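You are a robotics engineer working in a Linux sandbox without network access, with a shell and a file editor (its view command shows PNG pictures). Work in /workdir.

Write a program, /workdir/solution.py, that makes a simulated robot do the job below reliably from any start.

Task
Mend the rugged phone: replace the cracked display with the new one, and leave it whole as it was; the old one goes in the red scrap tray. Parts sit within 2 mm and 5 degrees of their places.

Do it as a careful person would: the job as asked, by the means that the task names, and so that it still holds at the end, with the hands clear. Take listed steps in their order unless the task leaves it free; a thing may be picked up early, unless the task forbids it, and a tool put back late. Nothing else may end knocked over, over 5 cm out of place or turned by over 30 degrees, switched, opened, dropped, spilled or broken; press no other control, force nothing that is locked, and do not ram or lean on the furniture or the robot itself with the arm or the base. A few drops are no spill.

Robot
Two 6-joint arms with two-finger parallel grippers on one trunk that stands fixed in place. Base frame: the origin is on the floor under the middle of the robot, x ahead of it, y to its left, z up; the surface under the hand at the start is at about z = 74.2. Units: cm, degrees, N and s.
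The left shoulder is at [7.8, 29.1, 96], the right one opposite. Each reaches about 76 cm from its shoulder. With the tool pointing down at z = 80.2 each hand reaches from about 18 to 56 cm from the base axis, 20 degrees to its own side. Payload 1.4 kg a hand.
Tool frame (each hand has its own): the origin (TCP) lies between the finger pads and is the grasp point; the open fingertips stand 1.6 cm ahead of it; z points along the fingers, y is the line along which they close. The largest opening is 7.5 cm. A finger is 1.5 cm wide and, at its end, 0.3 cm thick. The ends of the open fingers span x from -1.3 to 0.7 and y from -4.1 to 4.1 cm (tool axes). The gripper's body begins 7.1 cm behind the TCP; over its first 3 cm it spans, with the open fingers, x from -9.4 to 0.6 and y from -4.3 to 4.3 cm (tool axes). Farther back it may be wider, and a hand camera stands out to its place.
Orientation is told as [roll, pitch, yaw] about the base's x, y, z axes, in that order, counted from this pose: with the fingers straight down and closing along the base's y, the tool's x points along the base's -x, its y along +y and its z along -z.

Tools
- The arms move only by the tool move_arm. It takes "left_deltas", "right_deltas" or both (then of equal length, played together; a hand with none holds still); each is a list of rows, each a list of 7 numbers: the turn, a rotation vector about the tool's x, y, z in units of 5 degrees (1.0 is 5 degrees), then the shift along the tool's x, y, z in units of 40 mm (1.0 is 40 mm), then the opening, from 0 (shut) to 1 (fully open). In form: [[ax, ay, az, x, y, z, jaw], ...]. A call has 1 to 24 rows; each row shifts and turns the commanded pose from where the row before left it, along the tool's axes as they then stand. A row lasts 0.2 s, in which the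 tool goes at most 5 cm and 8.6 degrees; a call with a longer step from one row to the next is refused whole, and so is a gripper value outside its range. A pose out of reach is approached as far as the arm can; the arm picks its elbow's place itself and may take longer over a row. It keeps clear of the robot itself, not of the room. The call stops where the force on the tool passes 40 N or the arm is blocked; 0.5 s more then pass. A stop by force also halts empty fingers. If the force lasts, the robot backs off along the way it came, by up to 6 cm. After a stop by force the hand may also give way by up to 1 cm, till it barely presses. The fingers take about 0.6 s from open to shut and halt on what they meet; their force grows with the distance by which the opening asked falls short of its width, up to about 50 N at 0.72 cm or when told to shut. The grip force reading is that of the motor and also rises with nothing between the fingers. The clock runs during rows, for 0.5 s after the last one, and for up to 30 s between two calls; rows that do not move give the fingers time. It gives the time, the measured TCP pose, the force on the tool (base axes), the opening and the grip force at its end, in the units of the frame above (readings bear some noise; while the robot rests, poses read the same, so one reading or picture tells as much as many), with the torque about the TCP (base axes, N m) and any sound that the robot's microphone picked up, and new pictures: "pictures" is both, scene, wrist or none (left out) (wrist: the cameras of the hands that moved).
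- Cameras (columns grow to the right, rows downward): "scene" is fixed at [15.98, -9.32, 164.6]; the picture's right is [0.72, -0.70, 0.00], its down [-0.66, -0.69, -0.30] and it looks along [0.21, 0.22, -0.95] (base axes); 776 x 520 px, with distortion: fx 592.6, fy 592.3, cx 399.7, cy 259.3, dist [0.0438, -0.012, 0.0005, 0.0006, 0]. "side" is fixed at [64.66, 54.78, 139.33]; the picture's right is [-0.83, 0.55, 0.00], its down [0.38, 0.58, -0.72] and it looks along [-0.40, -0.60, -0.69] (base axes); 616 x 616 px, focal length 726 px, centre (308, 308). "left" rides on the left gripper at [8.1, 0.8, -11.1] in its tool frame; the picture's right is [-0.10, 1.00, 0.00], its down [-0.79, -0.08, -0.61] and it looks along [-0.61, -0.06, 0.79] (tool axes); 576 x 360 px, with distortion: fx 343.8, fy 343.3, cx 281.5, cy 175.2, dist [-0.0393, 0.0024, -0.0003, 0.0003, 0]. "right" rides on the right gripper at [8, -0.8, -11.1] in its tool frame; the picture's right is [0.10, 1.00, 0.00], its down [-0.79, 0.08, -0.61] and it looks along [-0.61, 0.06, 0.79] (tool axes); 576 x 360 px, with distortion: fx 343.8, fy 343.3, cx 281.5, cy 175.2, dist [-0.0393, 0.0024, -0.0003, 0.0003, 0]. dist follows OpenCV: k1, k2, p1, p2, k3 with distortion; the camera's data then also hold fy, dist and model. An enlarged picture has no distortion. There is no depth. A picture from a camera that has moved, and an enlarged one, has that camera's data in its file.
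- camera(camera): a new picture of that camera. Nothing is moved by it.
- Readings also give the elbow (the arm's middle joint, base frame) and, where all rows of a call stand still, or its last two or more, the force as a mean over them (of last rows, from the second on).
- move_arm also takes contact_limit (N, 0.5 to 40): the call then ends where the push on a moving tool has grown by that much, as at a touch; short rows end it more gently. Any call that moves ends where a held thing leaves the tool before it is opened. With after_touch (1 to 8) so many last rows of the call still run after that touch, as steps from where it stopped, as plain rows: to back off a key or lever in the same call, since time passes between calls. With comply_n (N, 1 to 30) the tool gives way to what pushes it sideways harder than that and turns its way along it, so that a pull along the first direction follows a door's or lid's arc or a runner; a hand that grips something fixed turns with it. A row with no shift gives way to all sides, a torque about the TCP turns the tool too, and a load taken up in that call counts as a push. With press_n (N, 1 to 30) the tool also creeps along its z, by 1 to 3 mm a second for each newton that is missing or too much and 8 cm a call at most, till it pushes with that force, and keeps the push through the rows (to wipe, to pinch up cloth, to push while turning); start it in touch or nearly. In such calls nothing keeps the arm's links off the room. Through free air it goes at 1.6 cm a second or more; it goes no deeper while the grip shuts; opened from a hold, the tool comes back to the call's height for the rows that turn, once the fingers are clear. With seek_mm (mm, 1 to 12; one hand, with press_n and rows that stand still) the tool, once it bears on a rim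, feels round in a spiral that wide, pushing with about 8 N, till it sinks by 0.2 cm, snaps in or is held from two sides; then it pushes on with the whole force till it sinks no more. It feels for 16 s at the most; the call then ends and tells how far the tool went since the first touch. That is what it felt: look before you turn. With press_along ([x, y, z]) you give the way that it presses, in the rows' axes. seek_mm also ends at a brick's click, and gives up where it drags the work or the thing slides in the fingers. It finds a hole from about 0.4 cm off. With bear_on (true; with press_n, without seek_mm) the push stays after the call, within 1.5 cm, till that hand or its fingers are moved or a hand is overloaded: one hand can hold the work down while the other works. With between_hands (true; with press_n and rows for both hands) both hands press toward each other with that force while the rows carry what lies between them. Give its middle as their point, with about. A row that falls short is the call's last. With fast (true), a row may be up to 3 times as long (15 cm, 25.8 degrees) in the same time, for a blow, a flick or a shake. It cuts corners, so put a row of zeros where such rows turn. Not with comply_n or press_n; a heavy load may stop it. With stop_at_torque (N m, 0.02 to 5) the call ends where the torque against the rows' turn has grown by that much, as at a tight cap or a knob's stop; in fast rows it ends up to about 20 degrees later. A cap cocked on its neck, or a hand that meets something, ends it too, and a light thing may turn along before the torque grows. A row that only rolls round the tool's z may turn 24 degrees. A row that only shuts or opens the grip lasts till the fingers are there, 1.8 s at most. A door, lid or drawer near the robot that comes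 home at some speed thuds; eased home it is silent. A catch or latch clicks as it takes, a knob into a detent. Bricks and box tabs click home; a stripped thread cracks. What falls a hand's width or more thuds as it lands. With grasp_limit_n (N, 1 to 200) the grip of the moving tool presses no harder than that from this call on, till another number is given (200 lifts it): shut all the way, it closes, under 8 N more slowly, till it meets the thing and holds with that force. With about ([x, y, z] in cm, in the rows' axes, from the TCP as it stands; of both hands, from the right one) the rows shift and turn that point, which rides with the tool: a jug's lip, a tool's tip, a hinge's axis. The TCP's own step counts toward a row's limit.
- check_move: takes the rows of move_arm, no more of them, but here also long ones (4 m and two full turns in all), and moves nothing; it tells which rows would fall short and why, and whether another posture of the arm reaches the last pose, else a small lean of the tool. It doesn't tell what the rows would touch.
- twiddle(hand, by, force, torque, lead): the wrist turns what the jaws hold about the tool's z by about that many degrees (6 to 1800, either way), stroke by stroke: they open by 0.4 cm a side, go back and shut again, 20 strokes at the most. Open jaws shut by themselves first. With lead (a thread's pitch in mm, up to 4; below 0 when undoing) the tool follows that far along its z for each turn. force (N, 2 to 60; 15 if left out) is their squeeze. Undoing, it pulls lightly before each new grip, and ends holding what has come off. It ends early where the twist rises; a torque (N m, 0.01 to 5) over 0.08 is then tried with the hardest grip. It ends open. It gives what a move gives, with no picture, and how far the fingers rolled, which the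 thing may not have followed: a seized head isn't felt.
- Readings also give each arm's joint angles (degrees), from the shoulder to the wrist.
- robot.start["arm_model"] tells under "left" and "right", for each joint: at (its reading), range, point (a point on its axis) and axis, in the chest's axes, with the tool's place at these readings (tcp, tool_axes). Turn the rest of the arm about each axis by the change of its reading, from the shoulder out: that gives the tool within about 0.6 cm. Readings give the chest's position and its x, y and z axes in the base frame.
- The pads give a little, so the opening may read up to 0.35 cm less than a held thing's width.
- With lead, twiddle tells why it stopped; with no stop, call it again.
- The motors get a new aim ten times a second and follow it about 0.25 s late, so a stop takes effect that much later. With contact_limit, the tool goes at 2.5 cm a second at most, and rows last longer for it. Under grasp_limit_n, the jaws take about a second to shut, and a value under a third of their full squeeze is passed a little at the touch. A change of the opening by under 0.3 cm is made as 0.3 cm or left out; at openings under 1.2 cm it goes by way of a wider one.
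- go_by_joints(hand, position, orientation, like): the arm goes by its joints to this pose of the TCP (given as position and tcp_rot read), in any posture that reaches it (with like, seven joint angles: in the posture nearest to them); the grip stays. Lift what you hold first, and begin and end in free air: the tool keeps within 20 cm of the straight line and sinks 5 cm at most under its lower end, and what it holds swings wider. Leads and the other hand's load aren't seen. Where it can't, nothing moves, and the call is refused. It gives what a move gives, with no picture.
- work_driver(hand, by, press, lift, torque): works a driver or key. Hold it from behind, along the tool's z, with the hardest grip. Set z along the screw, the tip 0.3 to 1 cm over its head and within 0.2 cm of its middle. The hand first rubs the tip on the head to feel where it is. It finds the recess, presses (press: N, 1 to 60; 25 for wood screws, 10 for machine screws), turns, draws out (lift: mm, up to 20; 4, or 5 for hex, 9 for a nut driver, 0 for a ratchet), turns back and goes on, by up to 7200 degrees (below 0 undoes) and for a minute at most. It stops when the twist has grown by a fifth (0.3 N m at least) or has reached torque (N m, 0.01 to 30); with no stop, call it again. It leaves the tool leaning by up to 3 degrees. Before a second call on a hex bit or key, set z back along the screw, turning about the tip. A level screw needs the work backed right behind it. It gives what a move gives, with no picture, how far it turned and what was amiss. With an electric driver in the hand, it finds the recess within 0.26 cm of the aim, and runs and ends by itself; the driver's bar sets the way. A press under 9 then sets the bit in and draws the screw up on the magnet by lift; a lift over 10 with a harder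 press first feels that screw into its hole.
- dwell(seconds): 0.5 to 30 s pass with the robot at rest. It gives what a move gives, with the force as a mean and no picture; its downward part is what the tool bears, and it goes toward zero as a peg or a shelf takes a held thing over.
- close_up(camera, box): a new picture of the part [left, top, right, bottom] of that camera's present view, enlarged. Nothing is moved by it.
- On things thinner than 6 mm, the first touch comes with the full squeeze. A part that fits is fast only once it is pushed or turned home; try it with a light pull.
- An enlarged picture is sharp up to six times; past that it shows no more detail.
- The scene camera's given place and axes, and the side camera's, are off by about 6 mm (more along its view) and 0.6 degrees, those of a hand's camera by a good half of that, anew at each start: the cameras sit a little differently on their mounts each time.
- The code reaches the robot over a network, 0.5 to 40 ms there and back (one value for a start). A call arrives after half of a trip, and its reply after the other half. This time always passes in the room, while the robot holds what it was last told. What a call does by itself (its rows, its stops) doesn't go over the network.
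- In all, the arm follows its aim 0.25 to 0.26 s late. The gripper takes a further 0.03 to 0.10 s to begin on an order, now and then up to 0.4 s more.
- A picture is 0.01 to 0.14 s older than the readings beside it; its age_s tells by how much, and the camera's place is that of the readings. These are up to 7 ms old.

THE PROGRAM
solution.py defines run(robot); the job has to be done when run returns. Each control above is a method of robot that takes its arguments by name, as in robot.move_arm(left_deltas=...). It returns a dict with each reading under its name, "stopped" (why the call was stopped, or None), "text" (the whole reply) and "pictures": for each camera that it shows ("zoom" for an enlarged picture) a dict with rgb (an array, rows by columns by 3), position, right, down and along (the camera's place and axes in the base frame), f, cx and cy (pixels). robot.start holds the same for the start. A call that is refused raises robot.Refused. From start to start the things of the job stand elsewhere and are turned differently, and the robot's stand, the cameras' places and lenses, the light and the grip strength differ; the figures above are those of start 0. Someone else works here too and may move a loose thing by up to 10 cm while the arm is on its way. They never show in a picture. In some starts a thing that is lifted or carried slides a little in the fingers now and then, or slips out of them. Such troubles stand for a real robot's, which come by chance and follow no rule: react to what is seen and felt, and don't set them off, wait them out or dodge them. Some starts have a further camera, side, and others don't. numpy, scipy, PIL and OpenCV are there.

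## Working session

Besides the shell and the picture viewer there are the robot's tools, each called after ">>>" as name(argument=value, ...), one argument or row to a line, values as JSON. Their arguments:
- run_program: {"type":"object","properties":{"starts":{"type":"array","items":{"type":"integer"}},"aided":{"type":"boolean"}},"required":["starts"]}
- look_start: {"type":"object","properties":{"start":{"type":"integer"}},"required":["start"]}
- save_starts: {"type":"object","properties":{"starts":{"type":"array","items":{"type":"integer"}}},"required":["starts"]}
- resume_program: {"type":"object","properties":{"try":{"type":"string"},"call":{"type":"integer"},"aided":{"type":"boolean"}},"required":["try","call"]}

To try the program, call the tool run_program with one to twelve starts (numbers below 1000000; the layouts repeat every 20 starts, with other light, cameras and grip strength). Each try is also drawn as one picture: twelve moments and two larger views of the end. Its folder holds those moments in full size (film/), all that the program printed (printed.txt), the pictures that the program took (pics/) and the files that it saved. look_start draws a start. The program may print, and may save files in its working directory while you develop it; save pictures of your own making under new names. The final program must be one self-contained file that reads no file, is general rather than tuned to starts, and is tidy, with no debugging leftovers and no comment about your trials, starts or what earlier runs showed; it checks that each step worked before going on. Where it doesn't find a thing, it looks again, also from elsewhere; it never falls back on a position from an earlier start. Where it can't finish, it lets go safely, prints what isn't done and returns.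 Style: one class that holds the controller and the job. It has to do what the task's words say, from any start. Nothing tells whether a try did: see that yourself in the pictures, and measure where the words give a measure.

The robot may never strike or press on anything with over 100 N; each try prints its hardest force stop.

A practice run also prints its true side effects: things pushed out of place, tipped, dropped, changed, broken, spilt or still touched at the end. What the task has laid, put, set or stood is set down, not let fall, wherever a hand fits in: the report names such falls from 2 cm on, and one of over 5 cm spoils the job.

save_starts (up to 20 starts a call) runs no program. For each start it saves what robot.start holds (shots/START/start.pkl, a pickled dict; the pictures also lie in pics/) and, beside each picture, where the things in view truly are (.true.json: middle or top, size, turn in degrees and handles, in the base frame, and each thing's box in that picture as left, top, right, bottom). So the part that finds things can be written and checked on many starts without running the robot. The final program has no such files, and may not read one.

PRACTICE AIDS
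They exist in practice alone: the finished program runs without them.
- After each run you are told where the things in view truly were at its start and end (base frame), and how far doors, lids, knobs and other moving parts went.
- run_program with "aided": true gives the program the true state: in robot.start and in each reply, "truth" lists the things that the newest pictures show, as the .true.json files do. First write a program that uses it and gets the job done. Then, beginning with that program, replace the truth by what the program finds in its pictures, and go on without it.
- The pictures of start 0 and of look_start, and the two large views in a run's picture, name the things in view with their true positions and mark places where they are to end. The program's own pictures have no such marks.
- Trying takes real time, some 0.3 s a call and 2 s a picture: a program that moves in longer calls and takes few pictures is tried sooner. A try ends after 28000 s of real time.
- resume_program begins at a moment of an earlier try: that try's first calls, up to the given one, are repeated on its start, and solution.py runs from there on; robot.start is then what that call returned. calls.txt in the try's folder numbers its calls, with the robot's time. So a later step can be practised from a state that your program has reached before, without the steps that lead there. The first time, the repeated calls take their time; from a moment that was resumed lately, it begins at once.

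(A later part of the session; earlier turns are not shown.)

```bash
cd /workdir; wc -l dev/p1.py dev/p2.py dev/harness.py; cat dev/p1.py
```

```text
  619 dev/p1.py
 1032 dev/p2.py
   79 dev/harness.py
 1730 total
"""Replace the cracked display of a rugged phone.

The left hand takes the phone apart and builds it up again. The right hand holds the phone down
while the snap fits are pulled off, and lays the old display in the scrap tray. Every grasp and
every fit is steered by matching the parts' edges in the hand camera's pictures.
Units are cm, degrees and N. A pose is a 4 x 4 matrix.
"""
import itertools

import cv2
import numpy as np
from scipy.ndimage import maximum_filter1d
from scipy.optimize import differential_evolution
from scipy.spatial import ConvexHull
from scipy.spatial.transform import Rotation


# ---------------------------------------------------------------- geometry

DOWN = np.diag([-1., 1., -1.])      # the tool's axes with the fingers straight down


def pose(place=(0, 0, 0), axes=None):
    T = np.eye(4)
    T[:3, 3] = place
    if axes is not None:
        T[:3, :3] = axes
    return T


def turn(x=0., y=0., z=0.):
    return Rotation.from_euler('xyz', [x, y, z], degrees=True).as_matrix()


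def rise(height):
    return pose([0, 0, height])


def inv(T):
    return pose(-T[:3, :3].T @ T[:3, 3], T[:3, :3].T)


def apply(T, points):
    return np.asarray(points) @ T[:3, :3].T + T[:3, 3]


def twist(v):
    return pose(v[:3], Rotation.from_rotvec(v[3:], degrees=True).as_matrix())


def gap(A, B):
    """The shift and the rotation vector that lead from pose B to pose A."""
    turned = Rotation.from_matrix(A[:3, :3] @ B[:3, :3].T).as_rotvec(degrees=True)
    return np.r_[A[:3, 3] - B[:3, 3], turned]


def stepped(T, v):
    return pose(T[:3, 3] + v[:3], twist(v)[:3, :3] @ T[:3, :3])


def between(A, B, step, angle):
    """Evenly spaced poses from just after A up to B."""
    v = gap(B, A)
    count = max(1, int(np.ceil(max(np.linalg.norm(v[:3]) / step, np.linalg.norm(v[3:]) / angle))))
    return [stepped(A, v * (i + 1) / count) for i in range(count)]


def heading(T):
    return np.degrees(np.arctan2(-T[0, 1], T[1, 1]))


def flat(x, y, z, yaw):
    return pose([x, y, z], turn(z=yaw))


def corners(x, y, z):
    return np.array(list(itertools.product(x, y, z)), float)


def sphere(count):
    """Directions spread evenly over a sphere, and the six along the axes."""
    z, angle = np.linspace(-1, 1, count), np.arange(count) * np.pi * (3 - 5 ** .5)
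    return np.r_[np.c_[np.sqrt(1 - z ** 2) * np.cos(angle), np.sqrt(1 - z ** 2) * np.sin(angle), z], np.eye(3), -np.eye(3)]


DIRECTIONS = sphere(1500).astype(np.float32)


def extents(T, pieces):
    """Where each convex piece begins and ends along each of the directions."""
    along = [apply(T, piece).astype(np.float32) @ DIRECTIONS.T for piece in pieces]
    return np.array([(a.min(0), a.max(0)) for a in along])


def clearance(these, those):
    """The narrowest gap between two sets of pieces, given by their extents."""
    return (those[:, None, 0] - these[None, :, 1]).max(2).min()


# ---------------------------------------------------------------- the arms

JOINTS = [0, 1, 3, 4, 5, 6]                         # the six joints among the seven readings
STIFFNESS = np.array([80., 80, 80, 10, 10, 10])     # N m per radian
BACKLASH = np.array([.1, 0, 0, .07, .09, .12])      # degrees by which a link trails its motor
FRICTION = [[.46, 1.35, .85, .66, .66, .6],         # degrees by which a joint trails, going up
            [.46, 1.85, 1.1, .68, .72, .62]]        # and going down


def arm_model(start, hand):
    model = start['arm_model'][hand]
    chest = pose(start['chest position'], np.array(start['chest axes']).T)
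    axis = np.array(model['axis'])[JOINTS] @ chest[:3, :3].T
    tool = pose(model['tcp'], Rotation.from_matrix(np.array(model['tool_axes']).T).as_matrix())
    return dict(at=np.array(model['at'])[JOINTS], range=np.array(model['range'])[JOINTS],
                point=apply(chest, np.array(model['point'])[JOINTS]),
                axis=axis / np.linalg.norm(axis, axis=1)[:, None], tool=chest @ tool)


def chain(arm, q):
    """The tool's pose, and a point on each joint's axis and its direction."""
    turns = Rotation.from_rotvec(arm['axis'] * (q - arm['at'])[:, None], degrees=True).as_matrix()
    T, points, axes = np.eye(4), [], []
    for point, axis, R in zip(arm['point'], arm['axis'], turns):
        points.append(apply(T, point))
        axes.append(T[:3, :3] @ axis)
        T = T @ pose(point - R @ point, R)
    return T @ arm['tool'], np.array(points), np.array(axes)


def forward(arm, q):
    return chain(arm, q)[0]


def jacobian(arm, q):
    T, points, axes = chain(arm, q)
    return np.vstack([np.radians(np.cross(axes, T[:3, 3] - points)).T, axes.T])


def inverse(arm, T, q):
    """Joint angles near q that give the pose T, or None."""
    q = np.array(q, float)
    for _ in range(25):
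        error = gap(T, forward(arm, q))
        if np.abs(error).max() < 1e-3:
            return q
        J = jacobian(arm, q)
        step = np.linalg.solve(J.T @ J + 1e-5 * np.eye(6), J.T @ error)
        q += step * min(1, 25 / np.abs(step).max())
        q[2] = max(q[2], 15)
    return None


def posture(arm, T):
    """The elbow-up joint angles that give the pose T, or None if a joint would be near its end."""
    wrist = apply(T, [-4.4, 0, -16.6]) - arm['point'][0]
    swing = -np.degrees(np.arctan2(wrist[1], wrist[0]))
    q = inverse(arm, T, [swing, 40, 85, 45, 90, 0])
    if q is None:
        return None
    q[5] = (q[5] + 180) % 360 - 180
    inside = (q > arm['range'][:, 0] + 5) & (q < arm['range'][:, 1] - 5)
    return q if inside.all() and q[2] > 35 else None


def pushing(arm, q, force):
    """The commanded pose that makes the soft joints, standing at q, push with this force."""
    torque = np.degrees(jacobian(arm, q)[:3].T @ force) / 100
    return forward(arm, q + np.degrees(torque / STIFFNESS))


# ---------------------------------------------------------------- what the things look like

# Colour, and how much darker and brighter than that it may appear next to its neighbours.
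MATERIALS = dict(
    mat=((118, 138, 120), .7, 1.05), blue=((38, 61, 102), .65, 1.2), yellow=((148, 151, 44), .55, 1.1),
    orange=((203, 97, 28), .4, 1.1), grey=((88, 90, 88), .55, 1.4), black=((22, 22, 22), .5, 1.5),
    glass=((16, 16, 16), .4, 14), metal=((130, 132, 130), .45, 1.8), deck=((95, 96, 94), .8, 1.3),
    cell=((52, 52, 52), .8, 1.15), board=((30, 88, 48), .7, 1.2), red=((150, 52, 48), .5, 1.3),
    finger=((42, 42, 42), .6, 1.2), shade=((118, 138, 120), .35, 1.2))
NAMES = list(MATERIALS)
MAT, SHADE, METAL, BLACK, GLASS, FINGER = map(NAMES.index, ('mat', 'shade', 'metal', 'black', 'glass', 'finger'))


def tones(rgb):
    """Brightness, red against green and yellow against blue, on a log scale."""
    r, g, b = np.moveaxis(np.log(np.asarray(rgb, np.float32) + 14), -1, 0)
    return np.stack([(r + g + b) / 5, r - g, (r + g) / 2 - b], -1)


TONE = tones([colour for colour, _, _ in MATERIALS.values()])
BRIGHTNESS = tones([[np.multiply(colour, k) for k in span] for colour, *span in MATERIALS.values()])[..., 0]


def block(material, x, y, z, radius=0., edges=True, step=.22):
    """An upright block with rounded corners: its bounding planes and points along its edges."""
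    middle = np.array([np.mean(x), np.mean(y), np.mean(z)])
    core = np.array([np.ptp(x), np.ptp(y), np.ptp(z)]) / 2 - [radius, radius, 0]
    around = np.arange(16) * np.pi / 8
    normals = np.r_[np.c_[np.cos(around), np.sin(around), 0 * around], [[0, 0, 1], [0, 0, -1]]]
    offsets = normals @ middle + np.abs(normals) @ core + radius * (normals[:, 2] == 0)
    points, tangents = [], []
    for k in range(4 if edges else 0):
        out = turn(z=90 * k)[:, 0].round()
        along = np.array([-out[1], out[0], 0])
        depth, half = abs(out @ core), abs(along @ core)
        count = int(2 * half / step)
        rim = [(out * (depth + radius) + along * half * (2 * (i + .5) / count - 1), out) for i in range(count)]
        count = int(np.ceil(2.4 * radius / step))
        for angle in (np.arange(count) + .5) / max(count, 1) * np.pi / 2:
            normal = out * np.cos(angle) + along * np.sin(angle)
            rim.append((out * depth + along * half + normal * radius, normal))
        for (point, normal), level in itertools.product(rim, (core[2], -core[2])[:1 + (core[2] > .03)]):
            points.append(middle + point + [0, 0, level])
            tangents.append([-normal[1], normal[0], 0])
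    return dict(material=NAMES.index(material), normals=normals, offsets=offsets, corners=corners(x, y, z),
                points=np.reshape(points, (-1, 3)), tangents=np.reshape(tangents, (-1, 3)))


def lump(material, points):
    """A convex body that hides what lies behind it."""
    planes = np.resize(np.unique(ConvexHull(points).equations.round(5), axis=0), (18, 4))
    return dict(material=NAMES.index(material), normals=planes[:, :3], offsets=-planes[:, 3], corners=points,
                points=np.zeros((0, 3)), tangents=np.zeros((0, 3)))


def span(half):
    return -half, half


def fixture_shape():
    shape = [block('blue', span(9.18), span(4.535), (0, .83), .79),
             block('black', span(5.2), span(1.9), (.83, 1.4), edges=False),
             lump('yellow', [[x, y, z] for x, y in ((7.5, -1.1), (7.5, 1.1), (8.9, 0)) for z in (.7, .85)])]
    for a, b in itertools.product((1, -1), repeat=2):
        shape += [block('black', (a * 5.75, a * 7.73), (b * 2.955, b * 3.38), (.83, 1.81)),
                  block('black', (a * 7.29, a * 7.73), (b * 1.18, b * 3.38), (.83, 1.81)),
                  block('metal', (a * 8.29, a * 8.89), (b * 3.645, b * 4.245), (.88, .92), .3, step=.15)]
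    return shape


def body_shape():
    shape = [block('black', span(7.2), span(2.845), (1.39, 2.42), .5),
             block('deck', span(7.2), span(2.845), (2.42, 2.43), .5),
             block('cell', (-4.5, 1.38), span(2.), (2.43, 2.44), .3),
             block('board', (2.08, 4.59), span(2.), (2.43, 2.44), .2),
             block('orange', (5.21, 5.62), span(1.72), (2.43, 2.44))]
    for a in (1, -1):
        shape += [block('black', (a * 5.69, a * 6.555), span(2.4), (2.43, 2.55)),
                  block('black', span(4.98), (a * 2.52, a * 2.665), (2.43, 2.56))]
        shape += [block('metal', (a * 5.85, a * 6.15), (b * 1.45, b * 1.75), (2.55, 2.86), .15, edges=False)
                  for b in (1, -1)]
    return shape


def display_shape(dark=0):
    """Its polished sides may mirror something dark, up to so far from its middle."""
    shape = [block('metal', span(5.19), span(2.5), (0, .45), .3, edges=False),
             block('glass', span(5.19), span(2.505), (.45, .47), .3),
             block('orange', (5, 5.65), span(1.72), (0, .08)),
             block('metal', (-5.65, -5), span(1.72), (0, .08))]
    return shape + [block('glass', span(dark), span(2.505), (0, .45), .1, edges=dark > 5)] * bool(dark)


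def bracket_shape(seated=False):
    """On the mat, the mat shows in its holes and in its polished sides."""
    shape = [block('metal', span(.52), span(2.2), (0 if seated else .37, .39), step=.15)]
    shape += [block('mat', span(.52), span(2.2), (0, .37), edges=False)] * (not seated)
    return shape + [block('cell' if seated else 'mat', span(.205), (b * 1.395, b * 1.805), (.39, .4), .205, step=.12)
                    for b in (1, -1)]


def bezel_shape():
    shape = []
    for a in (1, -1):
        shape += [block('yellow', span(6.7), (a * 2.29, a * 3.005), (.66, .68)),
                  block('yellow', span(6.7), (a * 2.72, a * 3.005), (0, .66)),
                  block('yellow', (a * 4.98, a * 6.7), span(2.5), (.66, .68)),
                  block('yellow', (a * 6.2, a * 7.2), span(3.005), (0, .68), .5),
                  block('black', (a * 5.36, a * 5.52), span(.8), (.68, .7), edges=False)]
    return shape


def bumper_shape(material, end):
    return [block(material, span(.835), span(3.275), (.98, 1.33), .18),
            block(material, (end * .6, end * .86), span(3.065), (0, .98))] + [
        block(material, (-end * .85, end * .86), (b * 3.065, b * 3.305), (0, .98)) for b in (1, -1)]


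def tray_shape():
    shape = [block('red', span(8.), span(5.5), (0, .4), .9)]
    for a in (1, -1):
        shape += [block('red', span(7.4), (a * 5.2, a * 5.5), (.4, 2.4)),
                  block('red', (a * 7.7, a * 8.), span(4.9), (.4, 2.4))]
    return shape


def rest_shape():
    return [block('black', span(3.4), span(2.), (0, 1.1), edges=False)]


def hand_pieces(hand, opening, margin=0.):
    """The corners of the convex pieces of a hand: fingers from the tips up, body, wrist and camera."""
    levels = [(1.6 + margin, -.45, .3), (.2, -1.75, .65), (-2, -3.7, 1.6), (-5.2, -6.2, 2.6), (-6.2, -9.4, 3.5),
              (-7.3, -9.4, 3.5)]
    pieces = [np.array([[x, side * y, z] for z, back, thick in pair for x in (back - margin, .65 + margin)
                        for y in (opening / 2 - margin, opening / 2 + thick + margin)])
              for pair in zip(levels, levels[1:]) for side in (1, -1)]
    side = 1 if hand == 'left' else -1
    camera = pose([8.1, .8 * side, -11.1], turn(y=-37.6))
    return pieces + [corners((-9.4 - margin, .65 + margin), span(4.3 + margin), (-10.1, -7.1 + margin)),
                     corners((-7.4, -1.4), span(3), (-22, -10)),
                     apply(camera, corners(span(1.3), span(1.3), (-2.6, -.4)))]


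def hand_shape(hand, opening, margin):
    return [lump('finger', piece) for piece in hand_pieces(hand, opening, margin)]


def finger_outline(opening):
    """Points along the fingers' outline as the hand camera sees it, and their tangents."""
    lines = [((-1.711, .006, .2), (-.504, .016, 1.618), 8), ((-.504, .016, 1.618), (.6, .016, 1.608), 8),
             ((.62, .14, 1.6), (.62, .22, 1.6), 4), ((.65, .271, 1.55), (.65, .55, 0), 12)]
    points, tangents = [], []
    for side, (a, b, count) in itertools.product((1, -1), lines):
        a, b = (np.add(end, [0, opening / 2, 0]) * [1, side, 1] for end in (a, b))
        points += list(np.linspace(a + .12 * (b - a), b - .12 * (b - a), count))
        tangents += [(a - b) * side] * count
    return np.array(points), np.array(tangents)


# ---------------------------------------------------------------- matching edges in a picture

def make_view(picture):
    """A picture without distortion, with its camera's data."""
    rgb, f = picture['rgb'], picture['f']
    centre = np.array([picture['cx'], picture['cy']]) - .5
    if 'dist' in picture:
        lens = [np.array([[f, 0, centre[0]], [0, fy, centre[1]], [0, 0, 1]]) for fy in (picture['fy'], f)]
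        rgb = cv2.undistort(rgb, lens[0], np.array(picture['dist']), None, lens[1])
    axes = Rotation.from_matrix(np.c_[picture['right'], picture['down'], picture['along']]).as_matrix()
    return dict(rgb=rgb.astype(np.float32), f=f, centre=centre, size=np.array(rgb.shape[1::-1]),
                pose=pose(picture['position'], axes))


def pixels(view, points):
    return points[..., :2] / np.maximum(points[..., 2:], 1e-3) * view['f'] + view['centre']


def read_at(image, uv):
    uv = uv.astype(np.float32)
    return cv2.remap(image, uv[..., 0], uv[..., 1], cv2.INTER_LINEAR, borderMode=cv2.BORDER_REPLICATE)


def placed(scene, name):
    """The pose of a node of a scene in the frame of the scene's root."""
    return placed(scene, scene[name]['on']) @ scene[name]['pose'] if name in scene else np.eye(4)


def cast(view, scene, uv):
    """The depth and the material of what each pixel shows; the mat where it shows nothing else."""
    depth, material = np.full(len(uv), 1e3), np.zeros(len(uv), int)
    for name in [name for name, node in scene.items() if node.get('shape')]:
        T = placed(scene, name)
        outline = pixels(view, apply(T, np.concatenate([solid['corners'] for solid in scene[name]['shape']])))
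        near = np.flatnonzero(((uv > outline.min(0)) & (uv < outline.max(0))).all(1))
        rays = np.c_[(uv[near] - view['centre']) / view['f'], np.ones(len(near))].astype(np.float32)
        for solid in scene[name]['shape'] if len(near) else ():
            normals = solid['normals'] @ T[:3, :3].T
            slope = normals.astype(np.float32) @ rays.T + 1e-9
            reach = (solid['offsets'] + normals @ T[:3, 3]).astype(np.float32)[:, None] / slope
            enter, leave = np.where(slope < 0, reach, -1e3).max(0), np.where(slope > 0, reach, 1e3).min(0)
            hit = (0 < enter) & (enter < leave) & (enter < depth[near] - 1e-3)
            depth[near[hit]], material[near[hit]] = enter[hit], solid['material']
    return depth, material


def project_edges(view, T, points, tangents):
    uv = pixels(view, apply(T, points))
    along = pixels(view, apply(T, points + .01 * tangents)) - uv
    along /= np.linalg.norm(along, axis=1)[:, None] + 1e-9
    return dict(points=points, at=apply(T, points), uv=uv, normal=np.c_[-along[:, 1], along[:, 0]],
                lengthwise=np.abs(tangents[:, 0]) > np.abs(tangents[:, 1]))


def chosen(samples, keep):
    return {key: value[keep] for key, value in samples.items()}


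def visible_edges(view, scene, names, beyond=-5):
    """The points on these things' edges that show as a border between two materials,
    in the picture or so many pixels beyond it."""
    found = []
    for name in names:
        points, tangents = (np.concatenate([solid[key] for solid in scene[name]['shape']])
                            for key in ('points', 'tangents'))
        found.append(dict(project_edges(view, placed(scene, name), points, tangents),
                          name=np.full(len(points), name)))
    S = {key: np.concatenate([part[key] for part in found]) for key in found[0]}
    S = chosen(S, (S['at'][:, 2] > 1) & (S['uv'] > -beyond).all(1) & (S['uv'] < view['size'] + beyond).all(1))
    beside = S['uv'] + np.array([-3.5, -1, 1, 3.5])[:, None, None] * S['normal']
    depth, material = (a.reshape(4, -1) for a in cast(view, scene, beside.reshape(-1, 2)))
    S['a'], S['b'] = material[1], material[2]
    behind = (depth - S['at'][:, 2]) / (.08 + 4 * S['at'][:, 2] / view['f'])
    in_front = (np.abs(behind[1:3]) < 1).any(0) & (behind > -3).all(0)
    border = (material[0] == S['a']) & (S['a'] != S['b']) & (S['b'] == material[3])
    dark = np.isin(material, (BLACK, GLASS)).all(0)
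    return chosen(S, in_front & border & ~dark & (material != FINGER).all(0))


def by_tint(S):
    """The samples between metal and mat, which differ in tint but not reliably in brightness."""
    return ((np.minimum(S['a'], S['b']) == MAT) & (np.maximum(S['a'], S['b']) == METAL))[:, None, None]


def likeness(S, change):
    """How much each change of tone looks like the border between its sample's two materials."""
    a, b = S['a'][:, None], S['b'][:, None]
    change = np.where(by_tint(S), change * [0, 2, 1], change)
    expected = np.broadcast_to(TONE[b] - TONE[a], change.shape).copy()
    size = np.clip(np.linalg.norm(expected, axis=-1), .25, .6)
    expected[..., 0] = np.clip(change[..., 0], BRIGHTNESS[b, 0] - BRIGHTNESS[a, 1], BRIGHTNESS[b, 1] - BRIGHTNESS[a, 0])
    along = (change * expected).sum(-1) / (np.linalg.norm(expected, axis=-1) + 1e-3)
    cosine = along / (np.linalg.norm(change, axis=-1) + .01)
    return np.sqrt(np.clip(along / size, 0, 1.3)) * np.clip(cosine, 0, 1) ** 3


def find_edges(view, S, reach):
    """Search across each sample for its border; gives where it is and how good it looks."""
    if not len(S['uv']):
        return S['uv'], np.zeros(0)
    steps = np.arange(-reach - 4, reach + 4.01, .5)
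    line = S['uv'][:, None] + steps[:, None] * S['normal'][:, None]
    profile = sum(read_at(view['rgb'], line + k * S['normal'][:, None, ::-1] * [1, -1]) for k in (-1.5, 0, 1.5)) / 3
    tone = tones(profile)
    score = likeness(S, tone[:, 12:-4] - tone[:, 4:-12])
    best = (score * (1 - .35 * (steps[8:-8] / reach) ** 2)).argmax(1)
    rows = np.arange(len(best))
    quality = score[rows, best]
    profile = np.where(by_tint(S), 100 * tone * [0, 1, 0], profile)
    for _ in range(2):
        window = profile[rows[:, None], best[:, None] + np.arange(2, 15)]
        before, after = window[:, :2].mean(1, keepdims=True), window[:, -2:].mean(1, keepdims=True)
        share = ((window - before) * (after - before)).sum(2) / (((after - before) ** 2).sum(2) + 1e-3)
        offset = steps[best + 8] + (.5 - np.clip(share[:, 1:-1], -.2, 1.2)).sum(1) / 2
        best = np.clip(np.round((offset + reach) * 2).astype(int), 0, score.shape[1] - 1)
    return S['uv'] + offset[:, None] * S['normal'], quality


def find_shifts(view, S, axes, reach, scale=3):
    """The few shifts along the first two of these axes, up to reach, under which the samples match best.
    Lengthwise and crosswise edges count alike, however many there are of each."""
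    if not len(S['uv']):
        return []
    small = cv2.resize(view['rgb'], None, fx=1 / scale, fy=1 / scale, interpolation=cv2.INTER_AREA)
    small = cv2.GaussianBlur(tones(small), (0, 0), .7)
    step = max(scale * np.median(S['at'][:, 2]) / view['f'], reach / 30)
    grid = np.arange(-(reach // step), reach // step + 1) * step
    shifts = np.stack(np.meshgrid(grid, grid), -1).reshape(-1, 2) @ axes[:, :2].T
    groups = [np.flatnonzero(S['lengthwise'] == kind) for kind in (False, True)]
    S = chosen(S, np.concatenate([rows[::len(rows) // 80 + 1] for rows in groups]))
    uv = pixels(view, S['at'][:, None] + shifts)
    sides = [read_at(small, (uv + k * S['normal'][:, None] + .5) / scale - .5) for k in (-4, 4)]
    inside = ((uv > 0) & (uv < view['size'])).all(-1)
    score = np.where(inside, likeness(S, sides[1] - sides[0]), .2).mean(0)
    distance = np.linalg.norm(shifts, axis=1)
    score *= 1 - .15 * (distance / reach) ** 2
    best = []
    for _ in range(3):
        best.append(shifts[score.argmax()])
        score[np.linalg.norm(shifts - best[-1], axis=1) < 4 * step] = 0
    return best


def adjust(view, scene, priors, S, seen, quality, tolerance):
    """Move the scene's free nodes so that the samples fall on the borders seen; gives the misses."""
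    def carried_by(name, node):
        return name == node or name in scene and carried_by(scene[name]['on'], node)

    groups = {name: S['name'] == name for name in set(S['name'])}
    for _ in range(5):
        points = np.zeros_like(S['points'])
        for name, rows in groups.items():
            points[rows] = apply(placed(scene, name), S['points'][rows])
        miss = ((pixels(view, points) - seen) * S['normal']).sum(1)
        depth = points[:, 2:]
        slope = np.c_[S['normal'], -(S['normal'] * points[:, :2] / depth).sum(1)] * view['f'] / depth
        columns, drift = [], []
        for node, (start, spread) in priors.items():
            T = placed(scene, node)
            rows = np.isin(S['name'], [name for name in groups if carried_by(name, node)])
            lever = np.radians(np.cross(points - T[:3, 3], slope))
            columns.append(np.c_[slope @ T[:3, :3], lever @ T[:3, :3]] * rows[:, None])
            drift.append(gap(inv(start) @ scene[node]['pose'], np.eye(4)))
        J = np.hstack(columns)
        firmness = 1 / np.concatenate([spread for _, spread in priors.values()]) ** 2
        weight = (quality > .4) * quality / (1 + (miss / tolerance) ** 2) ** 2 / (1.5 * tolerance) ** 2
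        step = -np.linalg.solve(J.T @ (J * weight[:, None]) + np.diag(firmness),
                                J.T @ (weight * miss) + firmness * np.concatenate(drift))
        for node, v in zip(priors, step.reshape(-1, 6)):
            scene[node]['pose'] = scene[node]['pose'] @ twist(v)
    return miss


def track(view, scene, names, spreads, search=0):
    """Fit the nodes named in spreads, each within its six spreads, to the edges of the named things, which
    may be as far off as search. Gives the share of the edges that match, lengthwise and crosswise alike."""
    def restore(poses):
        for node in priors:
            scene[node]['pose'] = poses[node]

    def fit(start, shift, reaches):
        restore(start)
        if shift is not None:
            S = visible_edges(view, scene, names, 40 * search)
            adjust(view, scene, priors, S, pixels(view, S['at'] + shift), np.ones(len(S['uv'])), 8.)
        for reach in reaches:
            S = visible_edges(view, scene, names)
            seen, quality = find_edges(view, S, reach)
            miss = adjust(view, scene, priors, S, seen, quality, max(1., reach / 3))
        good = (quality > .4) & (np.abs(miss) < 1.3)
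        overall = good.sum() / max(len(good), 30)
        shares = [(good[kind].sum() + 6 * overall) / (kind.sum() + 6) for kind in (S['lengthwise'], ~S['lengthwise'])]
        return np.mean(shares), {node: scene[node]['pose'] for node in priors}

    def shifts(poses, reach):
        restore(poses)
        S = visible_edges(view, scene, names, 40 * search)
        planes = [np.eye(3)] * (reach > 2) + [placed(scene, names[0])[:3, :3]]
        return [(poses, shift, (12, 7, 4, 3)) for axes in planes for shift in find_shifts(view, S, axes, reach)]

    def beginnings():
        if search:
            yield from shifts(first, search)
        else:
            yield from ((first, None, reaches) for reaches in ((6, 4, 3), (12, 7, 4, 3)))
        yield from shifts(best[1], max(search, .6))

    priors = {node: (scene[node]['pose'], np.array(spread, float)) for node, spread in spreads.items()}
    first = {node: scene[node]['pose'] for node in priors}
    best = (0, first)
    for beginning in beginnings():
        best = max(best, fit(*beginning), key=lambda result: result[0])
        if best[0] > .88:
            break
    restore(best[1])
    return best[0]


# ---------------------------------------------------------------- the bench from above

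BENCH = 74.2                # the height of the mat
CELL = .2
GRID = np.stack(np.meshgrid(np.arange(12, 68, CELL), np.arange(-44, 56, CELL), indexing='ij'), -1)


def grown(mask, by):
    return cv2.dilate(mask.astype(np.uint8), np.ones((2 * round(by / CELL) + 1,) * 2)) > 0


def overhead(view, scene, height):
    """The tones of a picture on a level plane of the bench, relative to the mat's, and the materials
    that the scene would show there. What is out of the picture counts as hidden by a finger."""
    uv = pixels(view, apply(placed(scene, 'bench'), np.dstack([GRID, np.full(GRID.shape[:2], height)])))
    inside = ((uv > 3) & (uv < view['size'] - 4)).all(-1)
    known = np.full(inside.shape, FINGER)
    known[inside] = cast(view, scene, uv[inside])[1]
    known[grown(known == FINGER, .6)] = FINGER
    rgb = read_at(cv2.GaussianBlur(view['rgb'], (0, 0), .8), uv)
    tint = tones(rgb)[..., 1:]
    greenish = (known == MAT) & (np.linalg.norm(tint - TONE[MAT, 1:], axis=-1) < .2) & (rgb[..., 1] > 50)
    if greenish.sum() < 1000:
        return tones(rgb), np.full(inside.shape, FINGER)
    mat = greenish & (tint[..., 0] <= np.percentile(tint[greenish, 0], 20))
    for _ in range(3):
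        mat = greenish & (np.linalg.norm(tint - np.median(tint[mat], axis=0), axis=-1) < .07)
    return tones(rgb * np.array(MATERIALS['mat'][0]) / np.median(rgb[mat], axis=0)), known


def resemblance(tone, material):
    """How much each tone looks like a material, from 0 to 1."""
    tint = TONE[material, 1:]
    off_tint = np.linalg.norm(tone[..., 1:] - tint, axis=-1) / (.07 + .3 * max(0, np.linalg.norm(tint) - .2))
    off_light = (tone[..., 0] - np.clip(tone[..., 0], *BRIGHTNESS[material])) / .2
    return np.exp(-(off_tint ** 2 + off_light ** 2) / 2)


def from_above(things, radius):
    """The materials that these things show from above, ringed by mat; -1 elsewhere."""
    steps = np.arange(-round(radius / CELL), round(radius / CELL) + 1)
    uv = np.stack(np.meshgrid(steps, -steps, indexing='ij'), -1).reshape(-1, 2)
    scene = dict(things, bench=dict(on='camera', pose=pose([0, 0, 200], np.diag([1., -1, -1]))))
    depth, material = (a.reshape(len(steps), -1) for a in cast(dict(f=200 / CELL, centre=0), scene, uv))
    away = cv2.distanceTransform((depth >= 1e3).astype(np.uint8), cv2.DIST_L2, 3) * CELL
    return np.where((away == 0) | (away > .5) & (away < 1.5), material, -1).astype(np.float32)


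def best_places(template, tone, known):
    """The few places and headings, best first, at which the bench looks like the template
    rather than like what is known to be there, and like what is known all around."""
    expected = np.max([grown(known == m, .2) * resemblance(tone, {MAT: SHADE, GLASS: BLACK}.get(m, m))
                       for m in np.unique(known)], axis=0)
    materials = [m for m in np.unique(template).astype(int) if m >= 0 and (template == m).sum() > 20]
    looks = {m: expected if m == MAT else resemblance(tone, m) * (1 - .8 * expected) for m in materials}
    looks = {m: np.where(known == FINGER, .3, look).astype(np.float32) for m, look in looks.items()}
    weight = {m: np.sqrt((template == m).sum()) for m in materials if m != MAT}
    middle, yaws, scores = (len(template) - 1) / 2, np.arange(-90, 90, 7.5), []
    for yaw in yaws:
        turned = cv2.warpAffine(template, cv2.getRotationMatrix2D((middle, middle), yaw, 1), template.shape,
                                flags=cv2.INTER_NEAREST, borderValue=-1)
        mean = {m: cv2.filter2D(looks[m], -1, (turned == m) / np.float32((turned == m).sum()),
                                borderType=cv2.BORDER_CONSTANT) for m in materials}
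        scores.append(mean[MAT] ** 2 * sum(mean[m] * weight[m] for m in weight) / sum(weight.values()))
    best, score = np.argmax(scores, 0), np.max(scores, 0)
    found = []
    while score.max() > .12 and len(found) < 4:
        cell = np.unravel_index(score.argmax(), score.shape)
        found.append((*GRID[cell], yaws[best[cell]]))
        score[np.linalg.norm(GRID - GRID[cell], axis=-1) < 1 + middle * CELL / 4] = 0
    return found
```

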